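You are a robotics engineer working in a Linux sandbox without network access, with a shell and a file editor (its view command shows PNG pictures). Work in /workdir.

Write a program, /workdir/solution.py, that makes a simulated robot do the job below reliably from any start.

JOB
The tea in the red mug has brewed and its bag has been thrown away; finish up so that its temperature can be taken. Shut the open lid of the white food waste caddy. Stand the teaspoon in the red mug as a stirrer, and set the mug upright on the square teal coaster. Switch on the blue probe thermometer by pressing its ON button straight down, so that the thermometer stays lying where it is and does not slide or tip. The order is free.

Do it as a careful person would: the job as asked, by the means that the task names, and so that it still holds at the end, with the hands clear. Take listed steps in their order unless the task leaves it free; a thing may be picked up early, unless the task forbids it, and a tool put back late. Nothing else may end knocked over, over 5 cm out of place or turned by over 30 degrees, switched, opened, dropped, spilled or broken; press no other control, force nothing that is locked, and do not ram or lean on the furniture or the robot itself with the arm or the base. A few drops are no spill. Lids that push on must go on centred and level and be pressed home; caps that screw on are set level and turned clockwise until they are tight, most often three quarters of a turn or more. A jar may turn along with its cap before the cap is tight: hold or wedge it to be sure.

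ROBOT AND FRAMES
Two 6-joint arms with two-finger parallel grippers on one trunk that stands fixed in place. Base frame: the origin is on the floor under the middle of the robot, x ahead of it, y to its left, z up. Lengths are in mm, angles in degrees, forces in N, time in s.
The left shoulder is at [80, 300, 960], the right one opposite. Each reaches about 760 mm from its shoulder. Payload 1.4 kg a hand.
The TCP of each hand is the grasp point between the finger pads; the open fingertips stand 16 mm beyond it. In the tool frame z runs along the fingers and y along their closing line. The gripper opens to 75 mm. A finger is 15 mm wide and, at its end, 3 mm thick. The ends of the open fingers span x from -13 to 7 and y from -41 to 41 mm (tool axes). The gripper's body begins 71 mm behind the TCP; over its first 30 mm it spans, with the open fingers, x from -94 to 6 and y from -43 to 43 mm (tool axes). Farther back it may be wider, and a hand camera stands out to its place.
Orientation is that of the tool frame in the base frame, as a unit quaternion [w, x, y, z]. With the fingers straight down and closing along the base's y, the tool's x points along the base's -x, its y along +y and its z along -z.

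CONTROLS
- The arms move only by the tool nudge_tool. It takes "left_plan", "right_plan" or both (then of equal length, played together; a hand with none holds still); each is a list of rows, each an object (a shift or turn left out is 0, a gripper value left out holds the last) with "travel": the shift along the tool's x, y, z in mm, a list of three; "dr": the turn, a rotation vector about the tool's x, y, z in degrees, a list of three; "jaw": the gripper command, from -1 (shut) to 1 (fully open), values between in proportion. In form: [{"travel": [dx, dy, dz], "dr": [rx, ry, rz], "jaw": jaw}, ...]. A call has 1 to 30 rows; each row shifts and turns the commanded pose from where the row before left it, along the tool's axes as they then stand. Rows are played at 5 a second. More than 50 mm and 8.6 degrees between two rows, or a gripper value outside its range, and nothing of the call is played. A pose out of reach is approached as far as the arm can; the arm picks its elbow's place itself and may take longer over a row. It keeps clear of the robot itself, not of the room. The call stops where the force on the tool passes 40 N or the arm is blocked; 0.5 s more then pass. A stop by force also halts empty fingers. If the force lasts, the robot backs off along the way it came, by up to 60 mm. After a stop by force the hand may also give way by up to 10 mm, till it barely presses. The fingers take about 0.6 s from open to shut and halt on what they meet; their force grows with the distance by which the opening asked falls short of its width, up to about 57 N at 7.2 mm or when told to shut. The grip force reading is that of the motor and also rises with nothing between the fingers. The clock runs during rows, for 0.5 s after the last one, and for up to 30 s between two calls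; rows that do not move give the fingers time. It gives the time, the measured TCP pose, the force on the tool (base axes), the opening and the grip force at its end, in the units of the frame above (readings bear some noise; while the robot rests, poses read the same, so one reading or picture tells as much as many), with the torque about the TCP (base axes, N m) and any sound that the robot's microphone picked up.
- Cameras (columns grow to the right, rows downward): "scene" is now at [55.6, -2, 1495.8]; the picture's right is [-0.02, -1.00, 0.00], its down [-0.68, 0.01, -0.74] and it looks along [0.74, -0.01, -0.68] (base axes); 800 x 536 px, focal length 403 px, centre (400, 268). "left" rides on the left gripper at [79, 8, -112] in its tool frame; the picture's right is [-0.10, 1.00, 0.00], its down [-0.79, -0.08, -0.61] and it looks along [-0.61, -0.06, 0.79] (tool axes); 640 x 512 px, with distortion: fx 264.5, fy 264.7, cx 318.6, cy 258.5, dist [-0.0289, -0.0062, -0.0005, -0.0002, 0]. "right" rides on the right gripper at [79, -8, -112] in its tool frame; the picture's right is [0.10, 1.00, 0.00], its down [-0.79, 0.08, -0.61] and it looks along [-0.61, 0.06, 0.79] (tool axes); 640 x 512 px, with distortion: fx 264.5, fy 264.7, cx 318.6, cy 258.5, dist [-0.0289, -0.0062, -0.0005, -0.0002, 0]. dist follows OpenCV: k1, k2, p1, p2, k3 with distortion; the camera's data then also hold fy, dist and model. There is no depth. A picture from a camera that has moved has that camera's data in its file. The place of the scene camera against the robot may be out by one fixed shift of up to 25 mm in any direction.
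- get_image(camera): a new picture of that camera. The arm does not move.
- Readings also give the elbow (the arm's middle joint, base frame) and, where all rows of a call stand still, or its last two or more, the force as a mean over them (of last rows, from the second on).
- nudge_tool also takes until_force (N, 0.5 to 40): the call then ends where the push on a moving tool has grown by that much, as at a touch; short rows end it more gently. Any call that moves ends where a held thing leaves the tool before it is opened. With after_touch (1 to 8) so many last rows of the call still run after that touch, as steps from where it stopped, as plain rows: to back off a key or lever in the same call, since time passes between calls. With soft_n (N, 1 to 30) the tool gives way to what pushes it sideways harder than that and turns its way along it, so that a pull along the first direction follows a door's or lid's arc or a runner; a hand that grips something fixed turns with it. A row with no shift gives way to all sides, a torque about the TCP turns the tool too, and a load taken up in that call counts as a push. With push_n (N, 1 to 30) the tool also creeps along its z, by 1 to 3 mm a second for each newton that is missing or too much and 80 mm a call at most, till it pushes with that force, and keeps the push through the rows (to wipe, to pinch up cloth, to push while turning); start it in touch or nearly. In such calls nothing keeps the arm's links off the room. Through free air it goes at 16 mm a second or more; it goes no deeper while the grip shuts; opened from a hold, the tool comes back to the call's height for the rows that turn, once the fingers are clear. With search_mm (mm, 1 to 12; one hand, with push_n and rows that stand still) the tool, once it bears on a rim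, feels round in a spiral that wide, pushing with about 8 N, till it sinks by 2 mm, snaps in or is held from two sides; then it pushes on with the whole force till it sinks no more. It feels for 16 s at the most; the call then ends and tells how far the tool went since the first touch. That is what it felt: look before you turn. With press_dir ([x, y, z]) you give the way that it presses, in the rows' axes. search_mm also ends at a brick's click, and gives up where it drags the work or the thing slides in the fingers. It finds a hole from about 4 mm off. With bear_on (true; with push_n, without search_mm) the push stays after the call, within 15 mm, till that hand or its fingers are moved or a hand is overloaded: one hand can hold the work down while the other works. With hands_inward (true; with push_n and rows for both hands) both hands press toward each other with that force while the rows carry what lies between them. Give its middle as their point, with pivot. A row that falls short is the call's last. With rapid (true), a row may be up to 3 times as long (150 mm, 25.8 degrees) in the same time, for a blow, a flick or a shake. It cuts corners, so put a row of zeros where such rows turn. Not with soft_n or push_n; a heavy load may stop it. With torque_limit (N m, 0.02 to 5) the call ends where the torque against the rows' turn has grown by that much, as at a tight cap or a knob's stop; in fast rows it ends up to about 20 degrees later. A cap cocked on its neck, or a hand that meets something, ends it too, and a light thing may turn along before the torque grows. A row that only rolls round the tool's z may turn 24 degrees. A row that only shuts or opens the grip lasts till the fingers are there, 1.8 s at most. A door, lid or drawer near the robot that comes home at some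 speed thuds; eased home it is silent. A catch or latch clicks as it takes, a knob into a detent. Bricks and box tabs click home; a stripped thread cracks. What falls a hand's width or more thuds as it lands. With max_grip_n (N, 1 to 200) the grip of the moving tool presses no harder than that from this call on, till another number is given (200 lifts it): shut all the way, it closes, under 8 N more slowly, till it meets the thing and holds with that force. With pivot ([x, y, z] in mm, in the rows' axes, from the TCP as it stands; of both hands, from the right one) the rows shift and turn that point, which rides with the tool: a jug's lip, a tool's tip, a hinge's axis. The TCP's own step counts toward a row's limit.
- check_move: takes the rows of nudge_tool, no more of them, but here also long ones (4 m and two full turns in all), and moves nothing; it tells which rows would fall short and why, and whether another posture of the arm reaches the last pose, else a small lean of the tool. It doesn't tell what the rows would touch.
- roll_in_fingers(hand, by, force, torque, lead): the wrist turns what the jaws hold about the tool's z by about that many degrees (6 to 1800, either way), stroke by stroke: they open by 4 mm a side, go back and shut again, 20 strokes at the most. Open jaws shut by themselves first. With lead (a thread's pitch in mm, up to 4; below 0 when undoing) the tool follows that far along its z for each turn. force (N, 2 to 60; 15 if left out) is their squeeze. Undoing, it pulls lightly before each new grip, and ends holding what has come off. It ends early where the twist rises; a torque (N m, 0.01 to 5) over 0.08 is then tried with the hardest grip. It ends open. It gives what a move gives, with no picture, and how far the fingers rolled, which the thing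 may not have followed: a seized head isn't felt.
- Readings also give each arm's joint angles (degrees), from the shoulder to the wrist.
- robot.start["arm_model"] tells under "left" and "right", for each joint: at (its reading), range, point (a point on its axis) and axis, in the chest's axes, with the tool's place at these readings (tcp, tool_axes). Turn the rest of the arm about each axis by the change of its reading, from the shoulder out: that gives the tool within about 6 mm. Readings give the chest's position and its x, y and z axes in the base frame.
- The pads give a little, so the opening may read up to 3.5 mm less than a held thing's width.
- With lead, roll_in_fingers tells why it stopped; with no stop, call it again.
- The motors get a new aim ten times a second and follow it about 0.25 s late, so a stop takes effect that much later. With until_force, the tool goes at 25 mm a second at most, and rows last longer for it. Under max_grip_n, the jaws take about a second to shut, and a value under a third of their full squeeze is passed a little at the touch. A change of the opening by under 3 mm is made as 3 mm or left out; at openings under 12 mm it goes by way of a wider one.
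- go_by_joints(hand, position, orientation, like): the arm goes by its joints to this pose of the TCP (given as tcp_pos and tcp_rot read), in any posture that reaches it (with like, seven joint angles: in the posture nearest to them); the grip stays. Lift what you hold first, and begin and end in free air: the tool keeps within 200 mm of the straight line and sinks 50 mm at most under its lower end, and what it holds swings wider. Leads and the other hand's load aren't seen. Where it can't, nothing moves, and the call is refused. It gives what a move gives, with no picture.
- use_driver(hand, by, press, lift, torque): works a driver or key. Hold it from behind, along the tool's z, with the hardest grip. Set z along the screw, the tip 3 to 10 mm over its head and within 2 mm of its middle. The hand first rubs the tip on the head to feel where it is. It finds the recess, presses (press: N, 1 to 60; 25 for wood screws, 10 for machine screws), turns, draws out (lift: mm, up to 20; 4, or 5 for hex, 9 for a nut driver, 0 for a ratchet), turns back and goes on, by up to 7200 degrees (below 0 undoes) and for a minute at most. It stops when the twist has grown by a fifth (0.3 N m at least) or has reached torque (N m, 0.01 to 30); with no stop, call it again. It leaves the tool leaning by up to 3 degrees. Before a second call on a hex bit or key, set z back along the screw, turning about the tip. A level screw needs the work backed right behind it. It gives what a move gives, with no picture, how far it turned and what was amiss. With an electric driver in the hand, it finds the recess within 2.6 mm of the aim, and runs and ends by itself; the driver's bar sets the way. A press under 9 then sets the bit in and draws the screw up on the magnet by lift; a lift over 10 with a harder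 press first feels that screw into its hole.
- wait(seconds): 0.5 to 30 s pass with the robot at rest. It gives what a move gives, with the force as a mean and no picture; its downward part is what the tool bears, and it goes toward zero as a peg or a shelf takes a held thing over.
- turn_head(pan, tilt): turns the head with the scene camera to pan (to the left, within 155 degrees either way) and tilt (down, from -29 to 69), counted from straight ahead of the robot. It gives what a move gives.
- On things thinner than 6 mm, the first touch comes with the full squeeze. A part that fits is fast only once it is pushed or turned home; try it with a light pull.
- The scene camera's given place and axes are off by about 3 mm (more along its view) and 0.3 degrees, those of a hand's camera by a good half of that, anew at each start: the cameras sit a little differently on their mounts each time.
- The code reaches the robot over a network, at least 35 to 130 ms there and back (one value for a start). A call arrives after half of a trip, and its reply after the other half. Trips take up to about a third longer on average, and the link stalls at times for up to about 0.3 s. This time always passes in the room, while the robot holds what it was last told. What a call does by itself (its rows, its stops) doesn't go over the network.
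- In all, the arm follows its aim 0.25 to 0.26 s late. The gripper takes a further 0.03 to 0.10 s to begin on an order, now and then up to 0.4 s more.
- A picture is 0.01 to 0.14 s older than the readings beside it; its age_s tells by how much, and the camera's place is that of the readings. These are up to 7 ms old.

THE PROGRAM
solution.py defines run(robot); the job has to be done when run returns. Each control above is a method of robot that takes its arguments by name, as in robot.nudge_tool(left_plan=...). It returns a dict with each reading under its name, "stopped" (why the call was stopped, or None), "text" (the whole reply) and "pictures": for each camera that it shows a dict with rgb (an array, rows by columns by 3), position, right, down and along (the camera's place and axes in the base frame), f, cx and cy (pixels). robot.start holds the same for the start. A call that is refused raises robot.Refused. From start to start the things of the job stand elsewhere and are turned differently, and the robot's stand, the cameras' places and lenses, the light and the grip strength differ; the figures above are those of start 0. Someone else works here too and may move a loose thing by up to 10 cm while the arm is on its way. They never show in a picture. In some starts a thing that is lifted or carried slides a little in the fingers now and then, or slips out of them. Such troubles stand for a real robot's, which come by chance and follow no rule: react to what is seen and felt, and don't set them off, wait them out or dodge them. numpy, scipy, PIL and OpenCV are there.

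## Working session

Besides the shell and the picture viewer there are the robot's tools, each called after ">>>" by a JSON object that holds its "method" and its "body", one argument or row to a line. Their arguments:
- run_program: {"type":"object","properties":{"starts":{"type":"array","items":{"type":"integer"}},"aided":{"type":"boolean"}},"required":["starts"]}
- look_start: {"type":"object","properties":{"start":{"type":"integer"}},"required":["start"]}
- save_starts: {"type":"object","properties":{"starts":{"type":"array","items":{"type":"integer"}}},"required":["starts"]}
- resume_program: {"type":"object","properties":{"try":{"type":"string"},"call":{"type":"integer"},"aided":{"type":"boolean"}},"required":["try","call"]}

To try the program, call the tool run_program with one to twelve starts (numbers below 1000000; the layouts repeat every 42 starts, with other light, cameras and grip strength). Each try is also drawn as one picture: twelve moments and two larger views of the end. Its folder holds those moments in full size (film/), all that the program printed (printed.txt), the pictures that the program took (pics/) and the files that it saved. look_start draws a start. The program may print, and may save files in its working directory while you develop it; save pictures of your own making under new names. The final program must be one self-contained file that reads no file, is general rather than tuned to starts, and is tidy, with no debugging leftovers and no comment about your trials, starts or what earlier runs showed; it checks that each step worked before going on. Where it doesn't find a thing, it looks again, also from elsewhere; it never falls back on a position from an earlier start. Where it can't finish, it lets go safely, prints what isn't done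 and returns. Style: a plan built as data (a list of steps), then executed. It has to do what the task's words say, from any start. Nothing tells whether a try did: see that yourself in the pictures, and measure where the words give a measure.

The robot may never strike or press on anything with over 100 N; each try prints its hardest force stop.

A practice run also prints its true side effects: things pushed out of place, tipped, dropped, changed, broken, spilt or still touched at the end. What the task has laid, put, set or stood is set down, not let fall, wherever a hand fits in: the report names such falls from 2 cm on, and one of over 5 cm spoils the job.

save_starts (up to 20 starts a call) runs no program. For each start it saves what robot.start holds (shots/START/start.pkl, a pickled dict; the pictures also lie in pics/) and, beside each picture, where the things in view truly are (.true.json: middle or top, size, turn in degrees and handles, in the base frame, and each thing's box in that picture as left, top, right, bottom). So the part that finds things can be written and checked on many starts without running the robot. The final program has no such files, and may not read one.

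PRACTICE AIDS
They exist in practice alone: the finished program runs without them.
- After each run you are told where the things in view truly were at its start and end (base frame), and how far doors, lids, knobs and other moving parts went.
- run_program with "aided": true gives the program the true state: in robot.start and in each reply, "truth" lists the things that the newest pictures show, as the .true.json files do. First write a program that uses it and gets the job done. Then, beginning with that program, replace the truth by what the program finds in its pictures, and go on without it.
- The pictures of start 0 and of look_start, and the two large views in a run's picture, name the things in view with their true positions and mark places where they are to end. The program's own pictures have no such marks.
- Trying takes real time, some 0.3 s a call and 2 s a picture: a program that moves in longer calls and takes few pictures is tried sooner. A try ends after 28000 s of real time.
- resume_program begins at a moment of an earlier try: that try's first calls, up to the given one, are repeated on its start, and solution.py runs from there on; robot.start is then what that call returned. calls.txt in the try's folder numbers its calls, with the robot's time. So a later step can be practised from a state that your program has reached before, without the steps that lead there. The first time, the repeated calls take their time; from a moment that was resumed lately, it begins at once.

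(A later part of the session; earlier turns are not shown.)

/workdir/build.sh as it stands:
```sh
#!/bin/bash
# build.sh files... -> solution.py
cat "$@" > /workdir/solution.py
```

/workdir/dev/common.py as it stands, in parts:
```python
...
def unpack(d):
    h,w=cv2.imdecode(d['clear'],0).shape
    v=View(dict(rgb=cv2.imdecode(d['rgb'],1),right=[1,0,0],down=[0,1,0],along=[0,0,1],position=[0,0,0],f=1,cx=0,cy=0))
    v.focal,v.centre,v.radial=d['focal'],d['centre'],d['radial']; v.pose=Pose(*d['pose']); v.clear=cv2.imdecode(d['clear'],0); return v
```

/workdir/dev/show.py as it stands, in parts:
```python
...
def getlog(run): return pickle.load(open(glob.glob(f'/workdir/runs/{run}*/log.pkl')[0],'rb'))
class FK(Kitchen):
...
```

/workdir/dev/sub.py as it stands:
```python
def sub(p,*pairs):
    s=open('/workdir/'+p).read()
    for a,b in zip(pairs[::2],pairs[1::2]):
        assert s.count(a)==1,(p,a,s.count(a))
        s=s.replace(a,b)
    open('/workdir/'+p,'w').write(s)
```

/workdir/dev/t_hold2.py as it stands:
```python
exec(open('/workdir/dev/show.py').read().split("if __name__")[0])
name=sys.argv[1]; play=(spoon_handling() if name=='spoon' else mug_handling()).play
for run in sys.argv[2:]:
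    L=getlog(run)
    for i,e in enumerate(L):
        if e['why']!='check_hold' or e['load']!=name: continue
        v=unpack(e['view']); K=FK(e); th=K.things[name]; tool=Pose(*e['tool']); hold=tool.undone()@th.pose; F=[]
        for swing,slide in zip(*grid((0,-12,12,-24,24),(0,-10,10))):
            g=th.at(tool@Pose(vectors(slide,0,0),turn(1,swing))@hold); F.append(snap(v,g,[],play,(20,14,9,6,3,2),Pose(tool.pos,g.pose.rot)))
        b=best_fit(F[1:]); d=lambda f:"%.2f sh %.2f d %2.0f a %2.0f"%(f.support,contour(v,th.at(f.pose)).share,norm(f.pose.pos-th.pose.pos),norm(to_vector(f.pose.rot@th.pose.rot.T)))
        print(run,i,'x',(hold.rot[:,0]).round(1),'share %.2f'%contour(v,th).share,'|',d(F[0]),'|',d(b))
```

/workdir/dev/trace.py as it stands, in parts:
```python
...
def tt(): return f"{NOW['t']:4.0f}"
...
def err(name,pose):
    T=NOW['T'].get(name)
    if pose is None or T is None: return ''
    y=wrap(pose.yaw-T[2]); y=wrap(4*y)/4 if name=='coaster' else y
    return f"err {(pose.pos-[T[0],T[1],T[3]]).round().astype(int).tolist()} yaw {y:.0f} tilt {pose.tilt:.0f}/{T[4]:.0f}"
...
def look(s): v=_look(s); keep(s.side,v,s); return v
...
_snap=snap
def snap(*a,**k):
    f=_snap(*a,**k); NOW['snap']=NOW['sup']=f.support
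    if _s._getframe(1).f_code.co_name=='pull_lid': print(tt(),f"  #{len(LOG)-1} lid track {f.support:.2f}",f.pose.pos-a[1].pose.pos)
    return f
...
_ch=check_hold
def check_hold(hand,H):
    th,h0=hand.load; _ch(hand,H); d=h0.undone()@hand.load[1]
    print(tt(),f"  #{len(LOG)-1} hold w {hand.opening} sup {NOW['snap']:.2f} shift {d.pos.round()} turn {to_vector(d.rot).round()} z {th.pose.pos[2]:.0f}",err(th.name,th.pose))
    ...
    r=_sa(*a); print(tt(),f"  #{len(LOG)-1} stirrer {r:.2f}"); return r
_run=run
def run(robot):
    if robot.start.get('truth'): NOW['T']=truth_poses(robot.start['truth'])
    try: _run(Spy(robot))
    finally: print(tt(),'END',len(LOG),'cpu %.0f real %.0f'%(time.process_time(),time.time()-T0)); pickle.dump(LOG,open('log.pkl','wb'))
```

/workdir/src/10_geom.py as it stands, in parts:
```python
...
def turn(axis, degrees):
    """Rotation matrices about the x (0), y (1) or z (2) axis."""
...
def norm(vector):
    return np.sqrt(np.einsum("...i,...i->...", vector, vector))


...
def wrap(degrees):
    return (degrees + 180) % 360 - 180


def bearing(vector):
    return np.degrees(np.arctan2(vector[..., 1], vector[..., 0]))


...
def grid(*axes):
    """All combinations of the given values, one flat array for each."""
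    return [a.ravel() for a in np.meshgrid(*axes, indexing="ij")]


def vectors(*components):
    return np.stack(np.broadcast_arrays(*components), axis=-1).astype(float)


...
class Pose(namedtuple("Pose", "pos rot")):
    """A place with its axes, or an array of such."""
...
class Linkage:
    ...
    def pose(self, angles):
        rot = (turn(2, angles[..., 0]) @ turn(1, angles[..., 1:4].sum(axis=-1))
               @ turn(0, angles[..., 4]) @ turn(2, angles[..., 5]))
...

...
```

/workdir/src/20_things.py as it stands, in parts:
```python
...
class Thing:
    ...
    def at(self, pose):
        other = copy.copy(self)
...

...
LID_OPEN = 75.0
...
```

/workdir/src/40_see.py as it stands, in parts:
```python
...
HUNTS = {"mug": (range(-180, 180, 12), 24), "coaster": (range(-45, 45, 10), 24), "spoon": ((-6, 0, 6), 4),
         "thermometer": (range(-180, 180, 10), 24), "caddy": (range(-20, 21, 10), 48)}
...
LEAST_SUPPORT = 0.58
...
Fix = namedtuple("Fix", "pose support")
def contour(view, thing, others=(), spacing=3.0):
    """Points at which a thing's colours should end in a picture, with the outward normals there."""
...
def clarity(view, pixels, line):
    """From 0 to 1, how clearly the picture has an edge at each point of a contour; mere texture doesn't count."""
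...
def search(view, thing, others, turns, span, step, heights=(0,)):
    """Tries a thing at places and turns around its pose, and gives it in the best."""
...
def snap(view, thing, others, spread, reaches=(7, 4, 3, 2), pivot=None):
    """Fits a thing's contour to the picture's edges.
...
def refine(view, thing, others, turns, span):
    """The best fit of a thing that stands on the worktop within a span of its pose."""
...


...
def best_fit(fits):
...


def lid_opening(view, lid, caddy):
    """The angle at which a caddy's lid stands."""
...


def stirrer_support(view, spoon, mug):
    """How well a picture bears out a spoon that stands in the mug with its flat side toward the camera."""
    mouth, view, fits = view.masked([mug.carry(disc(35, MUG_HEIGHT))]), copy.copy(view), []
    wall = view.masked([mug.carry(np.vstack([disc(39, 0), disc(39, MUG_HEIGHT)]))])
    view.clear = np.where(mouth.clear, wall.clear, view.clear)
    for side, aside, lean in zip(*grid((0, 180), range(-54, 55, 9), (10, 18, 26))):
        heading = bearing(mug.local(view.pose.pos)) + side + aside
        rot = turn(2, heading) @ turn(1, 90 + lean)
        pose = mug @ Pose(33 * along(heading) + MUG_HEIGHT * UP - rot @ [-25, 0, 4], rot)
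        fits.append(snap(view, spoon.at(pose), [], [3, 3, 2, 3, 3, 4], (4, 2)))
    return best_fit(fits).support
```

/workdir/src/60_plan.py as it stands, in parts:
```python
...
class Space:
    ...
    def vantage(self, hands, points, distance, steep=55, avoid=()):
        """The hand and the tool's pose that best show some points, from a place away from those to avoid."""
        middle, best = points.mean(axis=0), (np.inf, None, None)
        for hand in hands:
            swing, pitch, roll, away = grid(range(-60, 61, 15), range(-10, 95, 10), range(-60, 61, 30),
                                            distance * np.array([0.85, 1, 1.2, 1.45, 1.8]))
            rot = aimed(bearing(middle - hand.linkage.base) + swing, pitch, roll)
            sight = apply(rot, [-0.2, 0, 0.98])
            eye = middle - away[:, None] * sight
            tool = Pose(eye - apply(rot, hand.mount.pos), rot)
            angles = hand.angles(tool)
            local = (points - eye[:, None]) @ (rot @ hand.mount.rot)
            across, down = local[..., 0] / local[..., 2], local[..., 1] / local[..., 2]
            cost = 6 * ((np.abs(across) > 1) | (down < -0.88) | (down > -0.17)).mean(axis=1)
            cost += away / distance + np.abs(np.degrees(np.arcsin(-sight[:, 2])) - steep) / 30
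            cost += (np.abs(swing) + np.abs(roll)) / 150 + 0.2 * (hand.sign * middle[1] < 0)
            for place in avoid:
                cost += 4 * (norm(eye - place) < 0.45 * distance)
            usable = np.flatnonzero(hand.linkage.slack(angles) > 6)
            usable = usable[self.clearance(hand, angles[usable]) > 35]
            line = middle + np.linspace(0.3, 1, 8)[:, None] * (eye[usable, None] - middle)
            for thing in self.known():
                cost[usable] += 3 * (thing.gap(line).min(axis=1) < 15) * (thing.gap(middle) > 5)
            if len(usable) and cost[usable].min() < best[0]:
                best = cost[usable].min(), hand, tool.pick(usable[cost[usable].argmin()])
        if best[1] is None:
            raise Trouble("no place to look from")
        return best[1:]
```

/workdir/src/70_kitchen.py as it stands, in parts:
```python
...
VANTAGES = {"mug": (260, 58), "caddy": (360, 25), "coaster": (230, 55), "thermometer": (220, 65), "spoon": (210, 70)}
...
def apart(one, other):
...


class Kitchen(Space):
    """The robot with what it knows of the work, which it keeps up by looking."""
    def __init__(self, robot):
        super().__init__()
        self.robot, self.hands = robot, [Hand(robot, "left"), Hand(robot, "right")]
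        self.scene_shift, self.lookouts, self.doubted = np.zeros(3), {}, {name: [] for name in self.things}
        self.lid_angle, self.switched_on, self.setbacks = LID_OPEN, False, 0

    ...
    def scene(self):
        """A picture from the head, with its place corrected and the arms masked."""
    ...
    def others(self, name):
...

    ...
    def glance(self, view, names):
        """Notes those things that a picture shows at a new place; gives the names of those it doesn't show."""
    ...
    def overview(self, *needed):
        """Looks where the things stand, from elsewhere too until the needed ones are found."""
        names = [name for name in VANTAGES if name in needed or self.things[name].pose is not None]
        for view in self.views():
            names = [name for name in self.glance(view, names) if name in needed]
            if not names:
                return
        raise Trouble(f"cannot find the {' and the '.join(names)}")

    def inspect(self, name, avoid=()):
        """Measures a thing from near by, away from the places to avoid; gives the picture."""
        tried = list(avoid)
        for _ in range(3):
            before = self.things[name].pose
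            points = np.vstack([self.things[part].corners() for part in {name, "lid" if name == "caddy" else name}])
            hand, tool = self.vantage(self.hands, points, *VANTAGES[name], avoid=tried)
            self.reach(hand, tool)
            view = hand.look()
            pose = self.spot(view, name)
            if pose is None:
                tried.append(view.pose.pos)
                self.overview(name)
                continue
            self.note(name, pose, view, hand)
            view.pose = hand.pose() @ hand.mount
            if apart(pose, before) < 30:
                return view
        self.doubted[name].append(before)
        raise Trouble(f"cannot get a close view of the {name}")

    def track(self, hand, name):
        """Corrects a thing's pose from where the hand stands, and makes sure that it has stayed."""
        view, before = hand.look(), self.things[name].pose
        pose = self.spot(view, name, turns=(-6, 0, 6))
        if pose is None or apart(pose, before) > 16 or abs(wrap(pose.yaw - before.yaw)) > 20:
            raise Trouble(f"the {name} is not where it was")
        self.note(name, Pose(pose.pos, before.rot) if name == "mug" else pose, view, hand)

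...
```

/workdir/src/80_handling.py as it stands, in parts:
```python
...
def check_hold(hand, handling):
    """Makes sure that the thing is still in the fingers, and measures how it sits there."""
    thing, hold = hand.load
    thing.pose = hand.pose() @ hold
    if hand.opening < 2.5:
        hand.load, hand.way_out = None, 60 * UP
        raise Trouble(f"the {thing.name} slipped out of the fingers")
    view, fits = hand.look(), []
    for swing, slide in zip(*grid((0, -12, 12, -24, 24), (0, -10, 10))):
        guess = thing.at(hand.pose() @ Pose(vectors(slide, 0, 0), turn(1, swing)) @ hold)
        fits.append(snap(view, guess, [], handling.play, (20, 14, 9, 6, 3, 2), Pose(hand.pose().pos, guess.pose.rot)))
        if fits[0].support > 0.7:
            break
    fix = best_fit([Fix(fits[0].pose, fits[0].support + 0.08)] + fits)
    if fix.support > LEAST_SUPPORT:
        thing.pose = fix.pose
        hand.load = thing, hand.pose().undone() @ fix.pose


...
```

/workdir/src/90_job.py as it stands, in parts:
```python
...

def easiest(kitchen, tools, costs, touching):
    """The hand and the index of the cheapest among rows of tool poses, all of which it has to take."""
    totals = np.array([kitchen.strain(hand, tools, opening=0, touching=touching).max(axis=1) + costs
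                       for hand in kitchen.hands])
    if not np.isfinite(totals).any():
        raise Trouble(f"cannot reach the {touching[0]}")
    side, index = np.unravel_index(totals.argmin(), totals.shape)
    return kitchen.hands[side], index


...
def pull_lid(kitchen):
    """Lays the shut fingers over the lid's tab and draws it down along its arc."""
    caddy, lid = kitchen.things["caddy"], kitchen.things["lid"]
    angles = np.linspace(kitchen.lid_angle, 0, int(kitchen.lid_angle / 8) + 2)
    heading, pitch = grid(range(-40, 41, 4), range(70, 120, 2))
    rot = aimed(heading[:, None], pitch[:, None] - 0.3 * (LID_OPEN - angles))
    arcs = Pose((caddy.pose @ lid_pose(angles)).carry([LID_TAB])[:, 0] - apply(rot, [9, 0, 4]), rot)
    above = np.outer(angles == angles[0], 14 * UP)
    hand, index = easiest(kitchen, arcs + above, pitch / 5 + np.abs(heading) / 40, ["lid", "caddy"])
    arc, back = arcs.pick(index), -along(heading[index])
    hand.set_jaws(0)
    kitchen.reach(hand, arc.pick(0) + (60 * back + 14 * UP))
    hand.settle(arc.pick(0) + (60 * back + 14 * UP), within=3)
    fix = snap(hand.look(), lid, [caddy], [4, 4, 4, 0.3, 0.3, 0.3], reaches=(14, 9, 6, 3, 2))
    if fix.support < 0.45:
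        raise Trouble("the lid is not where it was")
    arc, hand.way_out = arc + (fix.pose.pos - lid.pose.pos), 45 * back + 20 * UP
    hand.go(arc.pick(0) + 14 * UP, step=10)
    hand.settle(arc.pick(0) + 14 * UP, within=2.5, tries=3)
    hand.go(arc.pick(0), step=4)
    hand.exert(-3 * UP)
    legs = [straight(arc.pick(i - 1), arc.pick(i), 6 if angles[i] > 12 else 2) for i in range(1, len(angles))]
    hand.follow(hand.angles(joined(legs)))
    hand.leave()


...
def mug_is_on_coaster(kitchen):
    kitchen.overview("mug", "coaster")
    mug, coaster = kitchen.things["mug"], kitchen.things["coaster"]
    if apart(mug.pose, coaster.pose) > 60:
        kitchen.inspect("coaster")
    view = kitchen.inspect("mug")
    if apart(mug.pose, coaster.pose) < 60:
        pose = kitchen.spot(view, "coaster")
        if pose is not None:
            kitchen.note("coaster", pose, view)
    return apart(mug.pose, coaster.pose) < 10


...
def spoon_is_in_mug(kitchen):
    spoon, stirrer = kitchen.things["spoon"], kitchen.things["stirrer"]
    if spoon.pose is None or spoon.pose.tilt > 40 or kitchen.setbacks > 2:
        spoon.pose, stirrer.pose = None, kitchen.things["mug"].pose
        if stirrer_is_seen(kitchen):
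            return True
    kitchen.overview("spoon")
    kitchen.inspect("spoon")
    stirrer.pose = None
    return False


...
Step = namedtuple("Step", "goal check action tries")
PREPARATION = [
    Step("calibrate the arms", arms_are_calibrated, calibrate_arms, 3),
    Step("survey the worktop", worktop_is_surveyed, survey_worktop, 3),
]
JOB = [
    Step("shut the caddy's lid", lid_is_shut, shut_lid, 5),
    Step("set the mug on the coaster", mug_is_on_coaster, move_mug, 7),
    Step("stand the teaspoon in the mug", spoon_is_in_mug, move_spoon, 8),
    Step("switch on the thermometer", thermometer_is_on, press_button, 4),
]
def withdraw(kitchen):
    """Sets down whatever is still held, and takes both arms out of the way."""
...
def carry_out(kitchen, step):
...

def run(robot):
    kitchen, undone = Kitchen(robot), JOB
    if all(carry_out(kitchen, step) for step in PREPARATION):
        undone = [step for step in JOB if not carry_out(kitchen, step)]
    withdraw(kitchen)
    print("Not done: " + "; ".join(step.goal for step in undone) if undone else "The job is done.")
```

View /tmp/s.png

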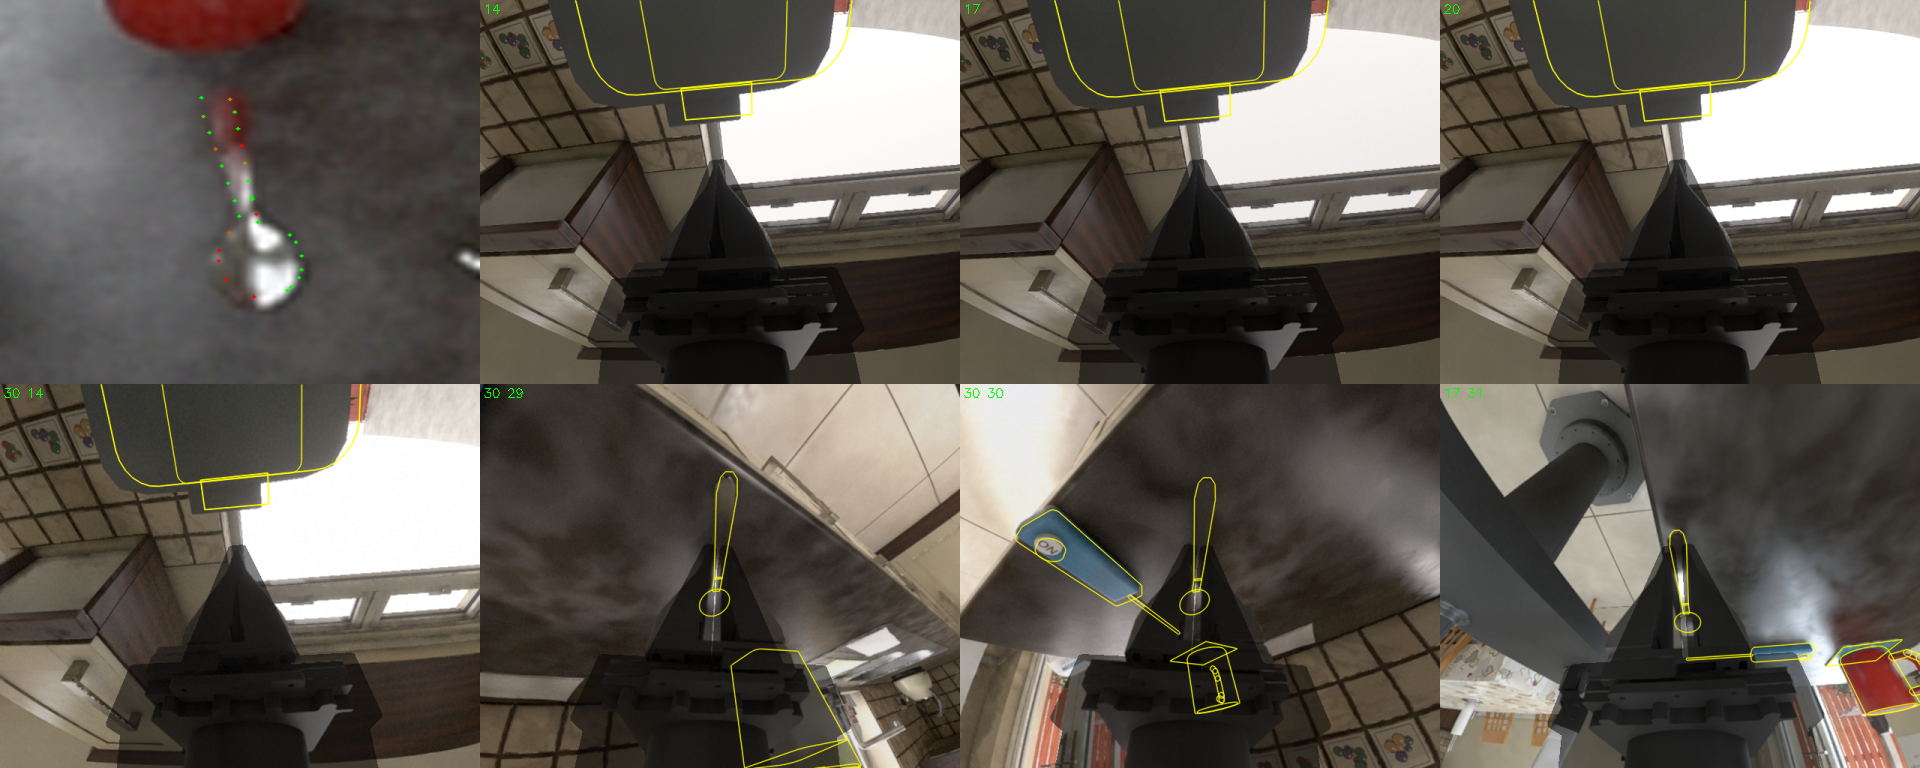

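```bash
cd /workdir && python3 - <<'E'
exec(open('/workdir/dev/sub.py').read())
sub('src/40_see.py','''def stirrer_support(''','''def handle_scores(view, mug, others, yaws):
    """How much a picture speaks for a mug's handle pointing in each of some directions."""
    scores = []
    for yaw in yaws:
        line = contour(view, mug.at(Pose(mug.pose.pos, turn(2, yaw))), others)
        scores.append((clarity(view, line.pixels, line) - 0.5) @ (norm(line.points[:, :2]) > 42))
    return np.array(scores)


def stirrer_support(''')
sub('src/60_plan.py','''                cost += 4 * (norm(eye - place) < 0.45 * distance)
''','''                cost += 5 * np.maximum(1 - np.abs(wrap(bearing(eye - middle) - bearing(place - middle))) / 50, 0)
''','from a place away from those to avoid."""','from another side than the places to avoid."""')
sub('src/70_kitchen.py','''        names = [name for name in VANTAGES if name in needed or self.things[name].pose is not None]
''','''        names = [name for name in VANTAGES if name in needed or name != "spoon" or self.things["stirrer"].pose is None]
''',
'''    def track(self, hand, name):''','''    def find_handle(self, view):
        """Looks at the mug from more sides until it is clear where its handle points."""
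        mug, yaws, places, scores = self.things["mug"], np.arange(0, 360, 4), [], 0
        while True:
            places.append(view.pose.pos)
            scores = scores + handle_scores(view, mug, self.others("mug"), yaws)
            yaw = yaws[scores.argmax()]
            if len(places) == 3 or scores.max() > scores[np.abs(wrap(yaws - yaw)) > 20].max() + 6:
                break
            view = self.inspect("mug", avoid=places)
        mug.pose = Pose(mug.pose.pos, turn(2, yaw))

    def track(self, hand, name):''',
"self.lid_angle, self.switched_on, self.setbacks = LID_OPEN, False, 0","self.lid_angle, self.spoon_found, self.switched_on, self.setbacks = LID_OPEN, False, False, 0")
sub('src/80_handling.py','''    view, fits = hand.look(), []
    for swing, slide in zip(*grid((0, -12, 12, -24, 24), (0, -10, 10))):
        guess = thing.at(hand.pose() @ Pose(vectors(slide, 0, 0), turn(1, swing)) @ hold)
        fits.append(snap(view, guess, [], handling.play, (20, 14, 9, 6, 3, 2), Pose(hand.pose().pos, guess.pose.rot)))
        if fits[0].support > 0.7:
            break
    fix = best_fit([Fix(fits[0].pose, fits[0].support + 0.08)] + fits)
    if fix.support > LEAST_SUPPORT:
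''','''    view = hand.look()
    if contour(view, thing).share < 0.5:
        return

    def fit(swing, slide):
        guess = thing.at(hand.pose() @ Pose(vectors(slide, 0, 0), turn(1, swing)) @ hold)
        return snap(view, guess, [], handling.play, (20, 14, 9, 6, 3, 2), Pose(hand.pose().pos, guess.pose.rot))

    fix = fit(0, 0)
    if fix.support < 0.65:
        slid = best_fit(map(fit, *grid((0, -12, 12, -24, 24), (0, -10, 10))))
        fix = slid if slid.support > fix.support + 0.2 else fix
    if fix.support > LEAST_SUPPORT:
''')
sub('src/90_job.py','''    fix = snap(hand.look(), lid, [caddy], [4, 4, 4, 0.3, 0.3, 0.3], reaches=(14, 9, 6, 3, 2))
''','''    view = hand.look()
    fix = snap(view, search(view, lid, [caddy], (0,), 18, 3, range(-12, 13, 3)), [caddy], [4, 4, 4, 0.3, 0.3, 0.3])
''',
'''def easiest(''','''def spoon_is_found(kitchen):
    return kitchen.spoon_found


def find_spoon(kitchen):
    kitchen.overview("spoon")
    kitchen.inspect("spoon")
    kitchen.things["stirrer"].pose, kitchen.spoon_found = None, True


def easiest(''',
'''    kitchen.overview("spoon")
    kitchen.inspect("spoon")
    stirrer.pose = None
    return False
''','''    find_spoon(kitchen)
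    return False
''',
'''    return apart(mug.pose, coaster.pose) < 10
''','''    if apart(mug.pose, coaster.pose) < (10 if kitchen.things["stirrer"].pose is None else 20):
        return True
    kitchen.find_handle(view)
    return False
''',
'''    kitchen.overview("mug", "coaster")
''','''    kitchen.overview("mug", "coaster")
''',
'''    Step("shut the caddy's lid", lid_is_shut, shut_lid, 5),
''','''    Step("shut the caddy's lid", lid_is_shut, shut_lid, 5),
    Step("find the teaspoon", spoon_is_found, find_spoon, 4),
''',
'''def run(robot):
    kitchen, undone = Kitchen(robot), JOB
    if all(carry_out(kitchen, step) for step in PREPARATION):
        undone = [step for step in JOB if not carry_out(kitchen, step)]
    withdraw(kitchen)
''','''def work_is_undisturbed(kitchen):
    """Whether a last look from the head finds the things where they were left, and the lid down."""
    names = ["mug", "coaster", "caddy"]
    before, view = [kitchen.things[name].pose for name in names], kitchen.scene()
    kitchen.glance(view, names)
    return (all(kitchen.things[name].pose is pose for name, pose in zip(names, before))
            and lid_opening(view, kitchen.things["lid"], kitchen.things["caddy"])[0] < 10)


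def run(robot):
    kitchen, undone = Kitchen(robot), JOB
    if all(carry_out(kitchen, step) for step in PREPARATION):
        for _ in range(2):
            undone = [step for step in JOB if not carry_out(kitchen, step)]
            withdraw(kitchen)
            if not undone and work_is_undisturbed(kitchen):
                break
''')
sub('dev/trace.py',"_run=run\n",'''_fh=Kitchen.find_handle
def find_handle(s,v):
    _fh(s,v); print(tt(),'  handle',err('mug',s.things['mug'].pose))
Kitchen.find_handle=find_handle
_run=run
''',"th,h0=hand.load; _ch(hand,H);","th,h0=hand.load; NOW['snap']=0; _ch(hand,H);",
"f=_snap(*a,**k); NOW['snap']=NOW['sup']=f.support","f=_snap(*a,**k); NOW['sup']=f.support; NOW['snap']=max(f.support,NOW.get('snap',0))",
"f.pose.pos-a[1].pose.pos)","f.pose.pos-NOW['K'].things['lid'].pose.pos)")
E
cat > /tmp/a.py <<'E'
exec(open('/workdir/dev/show.py').read().split("if __name__")[0])
RUNS='012_start8 013_start3 013_start19 014_start3 015_start22 015_start30 015_start4 015_start17'.split()
yaws=np.arange(0,360,4)
for run in RUNS:
    L=getlog(run); o='';o2='';o3=''
    for i,e in enumerate(L):
        if e['why']=='inspect' and e['name']=='mug':
            v=unpack(e['view']); K=FK(e); th=K.things['mug']; f=refine(v,th,K.others('mug'),HUNTS['mug'][0],16)
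            s=handle_scores(v,th.at(f.pose),K.others('mug'),yaws); y=yaws[s.argmax()]
            o+=f" {wrap(y-e['T']['mug'][2]):.0f}/{s.max()-s[np.abs(wrap(yaws-y))>20].max():.0f}"
        if e['why']=='pull_lid':
            v=unpack(e['view']); K=FK(e); lid,caddy=K.things['lid'],K.things['caddy']
            f=snap(v,search(v,lid,[caddy],(0,),18,3,range(-12,13,3)),[caddy],[4,4,4,.3,.3,.3]); o2+=f" {f.support:.2f}{f.pose.pos-lid.pose.pos}"
    e=L[-1] if 0 else [e for e in L if e['why']=='views'][-1]; v=unpack(e['view']); K=FK(e)
    print(run,o,'|',o2,'| scene lid %.1f %.2f'%lid_opening(v,K.things['lid'],K.things['caddy']))
E
python3 /tmp/a.py; python3 dev/t_hold2.py mug 015_start22 015_start30 015_start4 015_start17 | cut -d' ' -f1,2,7-
```

```text
012_start8  2/18 2/16 2/13 |  | scene lid 75.6 0.77
013_start3  -2/20 -3/36 -1/36 |  0.77[-5.3 -3.   0.4] | scene lid -1.3 0.77
013_start19  -2/1 78/4 78/2 3/35 132/1 0/35 0/26 |  0.79[-2.9 -0.6  9. ] | scene lid 31.0 0.68
014_start3  -2/23 0/35 -4/35 0/22 |  0.76[-5.8 -2.7  0.3] | scene lid 33.3 0.67
015_start22  -5/34 1/23 1/25 4/39 6/4 1/26 1/23 1/10 |  0.74[ -8.1 -14.9   4. ] 0.75[ -8.5 -14.9   3.9] 0.74[ -7.8 -13.1   4.7] | scene lid 34.3 0.49
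015_start30  -1/3 72/3 |  0.75[ -8.9 -10.8   3.5] | scene lid -2.7 0.54
015_start4  139/1 -4/31 -1/20 |  0.73[-8.5 -1.3  3.6] | scene lid 2.1 0.74
015_start17  -1/39 0/7 0/7 |  0.76[-9.4 -4.6  0.5] | scene lid -2.3 0.78
015_start22 27 0.7 -0.6] share 0.84 | 0.71 sh 0.85 d  2 a  6 | 0.71 sh 0.85 d  2 a  6
015_start22 28 0.6 -0.7] share 0.84 | 0.76 sh 0.94 d 16 a 11 | 0.77 sh 0.94 d 16 a 11
015_start22 34 -0.9] share 0.66 | 0.63 sh 0.65 d  8 a  8 | 0.66 sh 0.72 d 10 a  9
015_start22 35 -0.9] share 0.69 | 0.74 sh 0.65 d  2 a  8 | 0.79 sh 0.71 d  2 a  6
015_start22 41 -0.7] share 0.92 | 0.67 sh 0.93 d  4 a  5 | 0.67 sh 0.93 d  4 a  4
015_start22 42 -0.7] share 0.93 | 0.82 sh 0.93 d  2 a  2 | 0.82 sh 0.94 d  2 a  2
015_start22 48 0.  -0.8] share 0.76 | 0.87 sh 0.76 d  3 a  1 | 0.88 sh 0.76 d  3 a  2
015_start22 53  -0.8] share 0.76 | 0.85 sh 0.74 d  7 a  3 | 0.85 sh 0.75 d  5 a  3
015_start22 54 0.  -0.8] share 0.75 | 0.83 sh 0.74 d  2 a  0 | 0.84 sh 0.74 d  3 a  2
015_start30 21 0.6] share 0.86 | 0.94 sh 0.86 d 10 a  8 | 0.95 sh 0.85 d 12 a 11
015_start30 22 0.6] share 0.86 | 0.86 sh 0.86 d  1 a  1 | 0.88 sh 0.85 d  3 a  6
015_start4 21 0.8] share 0.73 | 0.75 sh 0.70 d 12 a 28 | 0.77 sh 0.67 d 12 a 12
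015_start4 22 0.5] share 0.69 | 0.76 sh 0.72 d  7 a  3 | 0.76 sh 0.72 d  7 a  3
015_start4 28 0.3 -0.8] share 0.91 | 0.93 sh 0.91 d  2 a  3 | 0.93 sh 0.91 d  1 a  4
015_start4 29 0.2 -0.8] share 0.92 | 0.91 sh 0.92 d  1 a  1 | 0.92 sh 0.92 d  1 a  1
015_start17 23  0.4] share 0.85 | 0.91 sh 0.87 d  8 a  4 | 0.94 sh 0.86 d  7 a 11
015_start17 24  0.4] share 0.87 | 0.84 sh 0.85 d  1 a  1 | 0.85 sh 0.86 d  3 a  6
```

```bash
cd /workdir && python3 - <<'E'
exec(open('/workdir/dev/sub.py').read())
sub('src/70_kitchen.py','> 20].max() + 6:','> 20].max() + 8:')
sub('src/90_job.py','''    """Whether a last look from the head finds the things where they were left, and the lid down."""
    names = ["mug", "coaster", "caddy"]
    before, view = [kitchen.things[name].pose for name in names], kitchen.scene()
    kitchen.glance(view, names)
    return (all(kitchen.things[name].pose is pose for name, pose in zip(names, before))
            and lid_opening(view, kitchen.things["lid"], kitchen.things["caddy"])[0] < 10)
''','''    """Whether a last look from the head finds the things where they were left."""
    before = {name: kitchen.things[name].pose for name in ("mug", "coaster", "caddy")}
    missing = kitchen.glance(kitchen.scene(), before)
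    return "mug" not in missing and all(kitchen.things[name].pose is pose for name, pose in before.items())
''')
s=open('dev/trace.py').read()
s='''import builtins as _b
TRACE=[]
def print(*a):
    t=' '.join(map(str,a)); TRACE.append(t)
    if t[:1] in 'WNT': _b.print(tt(),t)
'''+s.replace("pickle.dump(LOG,open('log.pkl','wb'))","pickle.dump(LOG,open('log.pkl','wb')); open('trace.txt','w').write('\\n'.join(TRACE)+'\\n')")
open('dev/trace.py','w').write(s)
open('dev/odd.py','w').write('''# odd.py RUNPREFIX -> the trace lines that look out of the ordinary
import sys,glob,re
for d in sorted(sum([glob.glob(f'/workdir/runs/{a}*') for a in sys.argv[1:]],[])):
    try: L=open(d+'/trace.txt').read().splitlines()
    except OSError: print(d,'no trace'); continue
    mv=' '.join(m[1][0]+m[2][0].upper()+m[3]+('' if m[4]=='True' else 'drag') for l in L for m in [re.search(r'MOVE (\\w+) (\\w+) at .* (p\\d+) open \\d+ lifts (\\w+)',l)] if m)
    print('==',d.split('/')[-1],mv,'|',' '.join(l.split()[-1] for l in L if 'stirrer' in l),'|',' '.join(' '.join(l.split()[2:]) for l in L if 'PRESSED' in l),'|',L[-1].strip())
    for l in L:
        m=re.search(r'err \\[(-?\\d+), (-?\\d+), (-?\\d+)\\] yaw (-?\\d+) tilt (\\d+)/(\\d+)',l); odd=l[:1] in 'WN'
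        if m:
            x,y,z,yaw,a,b=map(int,m.groups()); up=a>40
            odd|=max(abs(x),abs(y))>10 or (not up and (abs(yaw)>14 and 'inspect mug' not in l and 'glance mug' not in l or max(a,b)>7)) or (up and abs(a-b)>5)
        s=re.search(r'sup (\\d\\.\\d+)',l)
        if s and float(s[1])<.66 and 'hold' not in l: odd=True
        if 'glance' in l: odd=True
        m=re.search(r'lid (-?[\\d.]+) sup \\S+ true (-?[\\d.]+)',l)
        if m and (abs(float(m[1])-float(m[2]))>2.5 or 1<float(m[2])<70): odd=True
        if odd: print(l)
''')
E
./build.sh src/*.py dev/common.py dev/trace.py && python3 -c "import solution"
```

```text
(no output)
```

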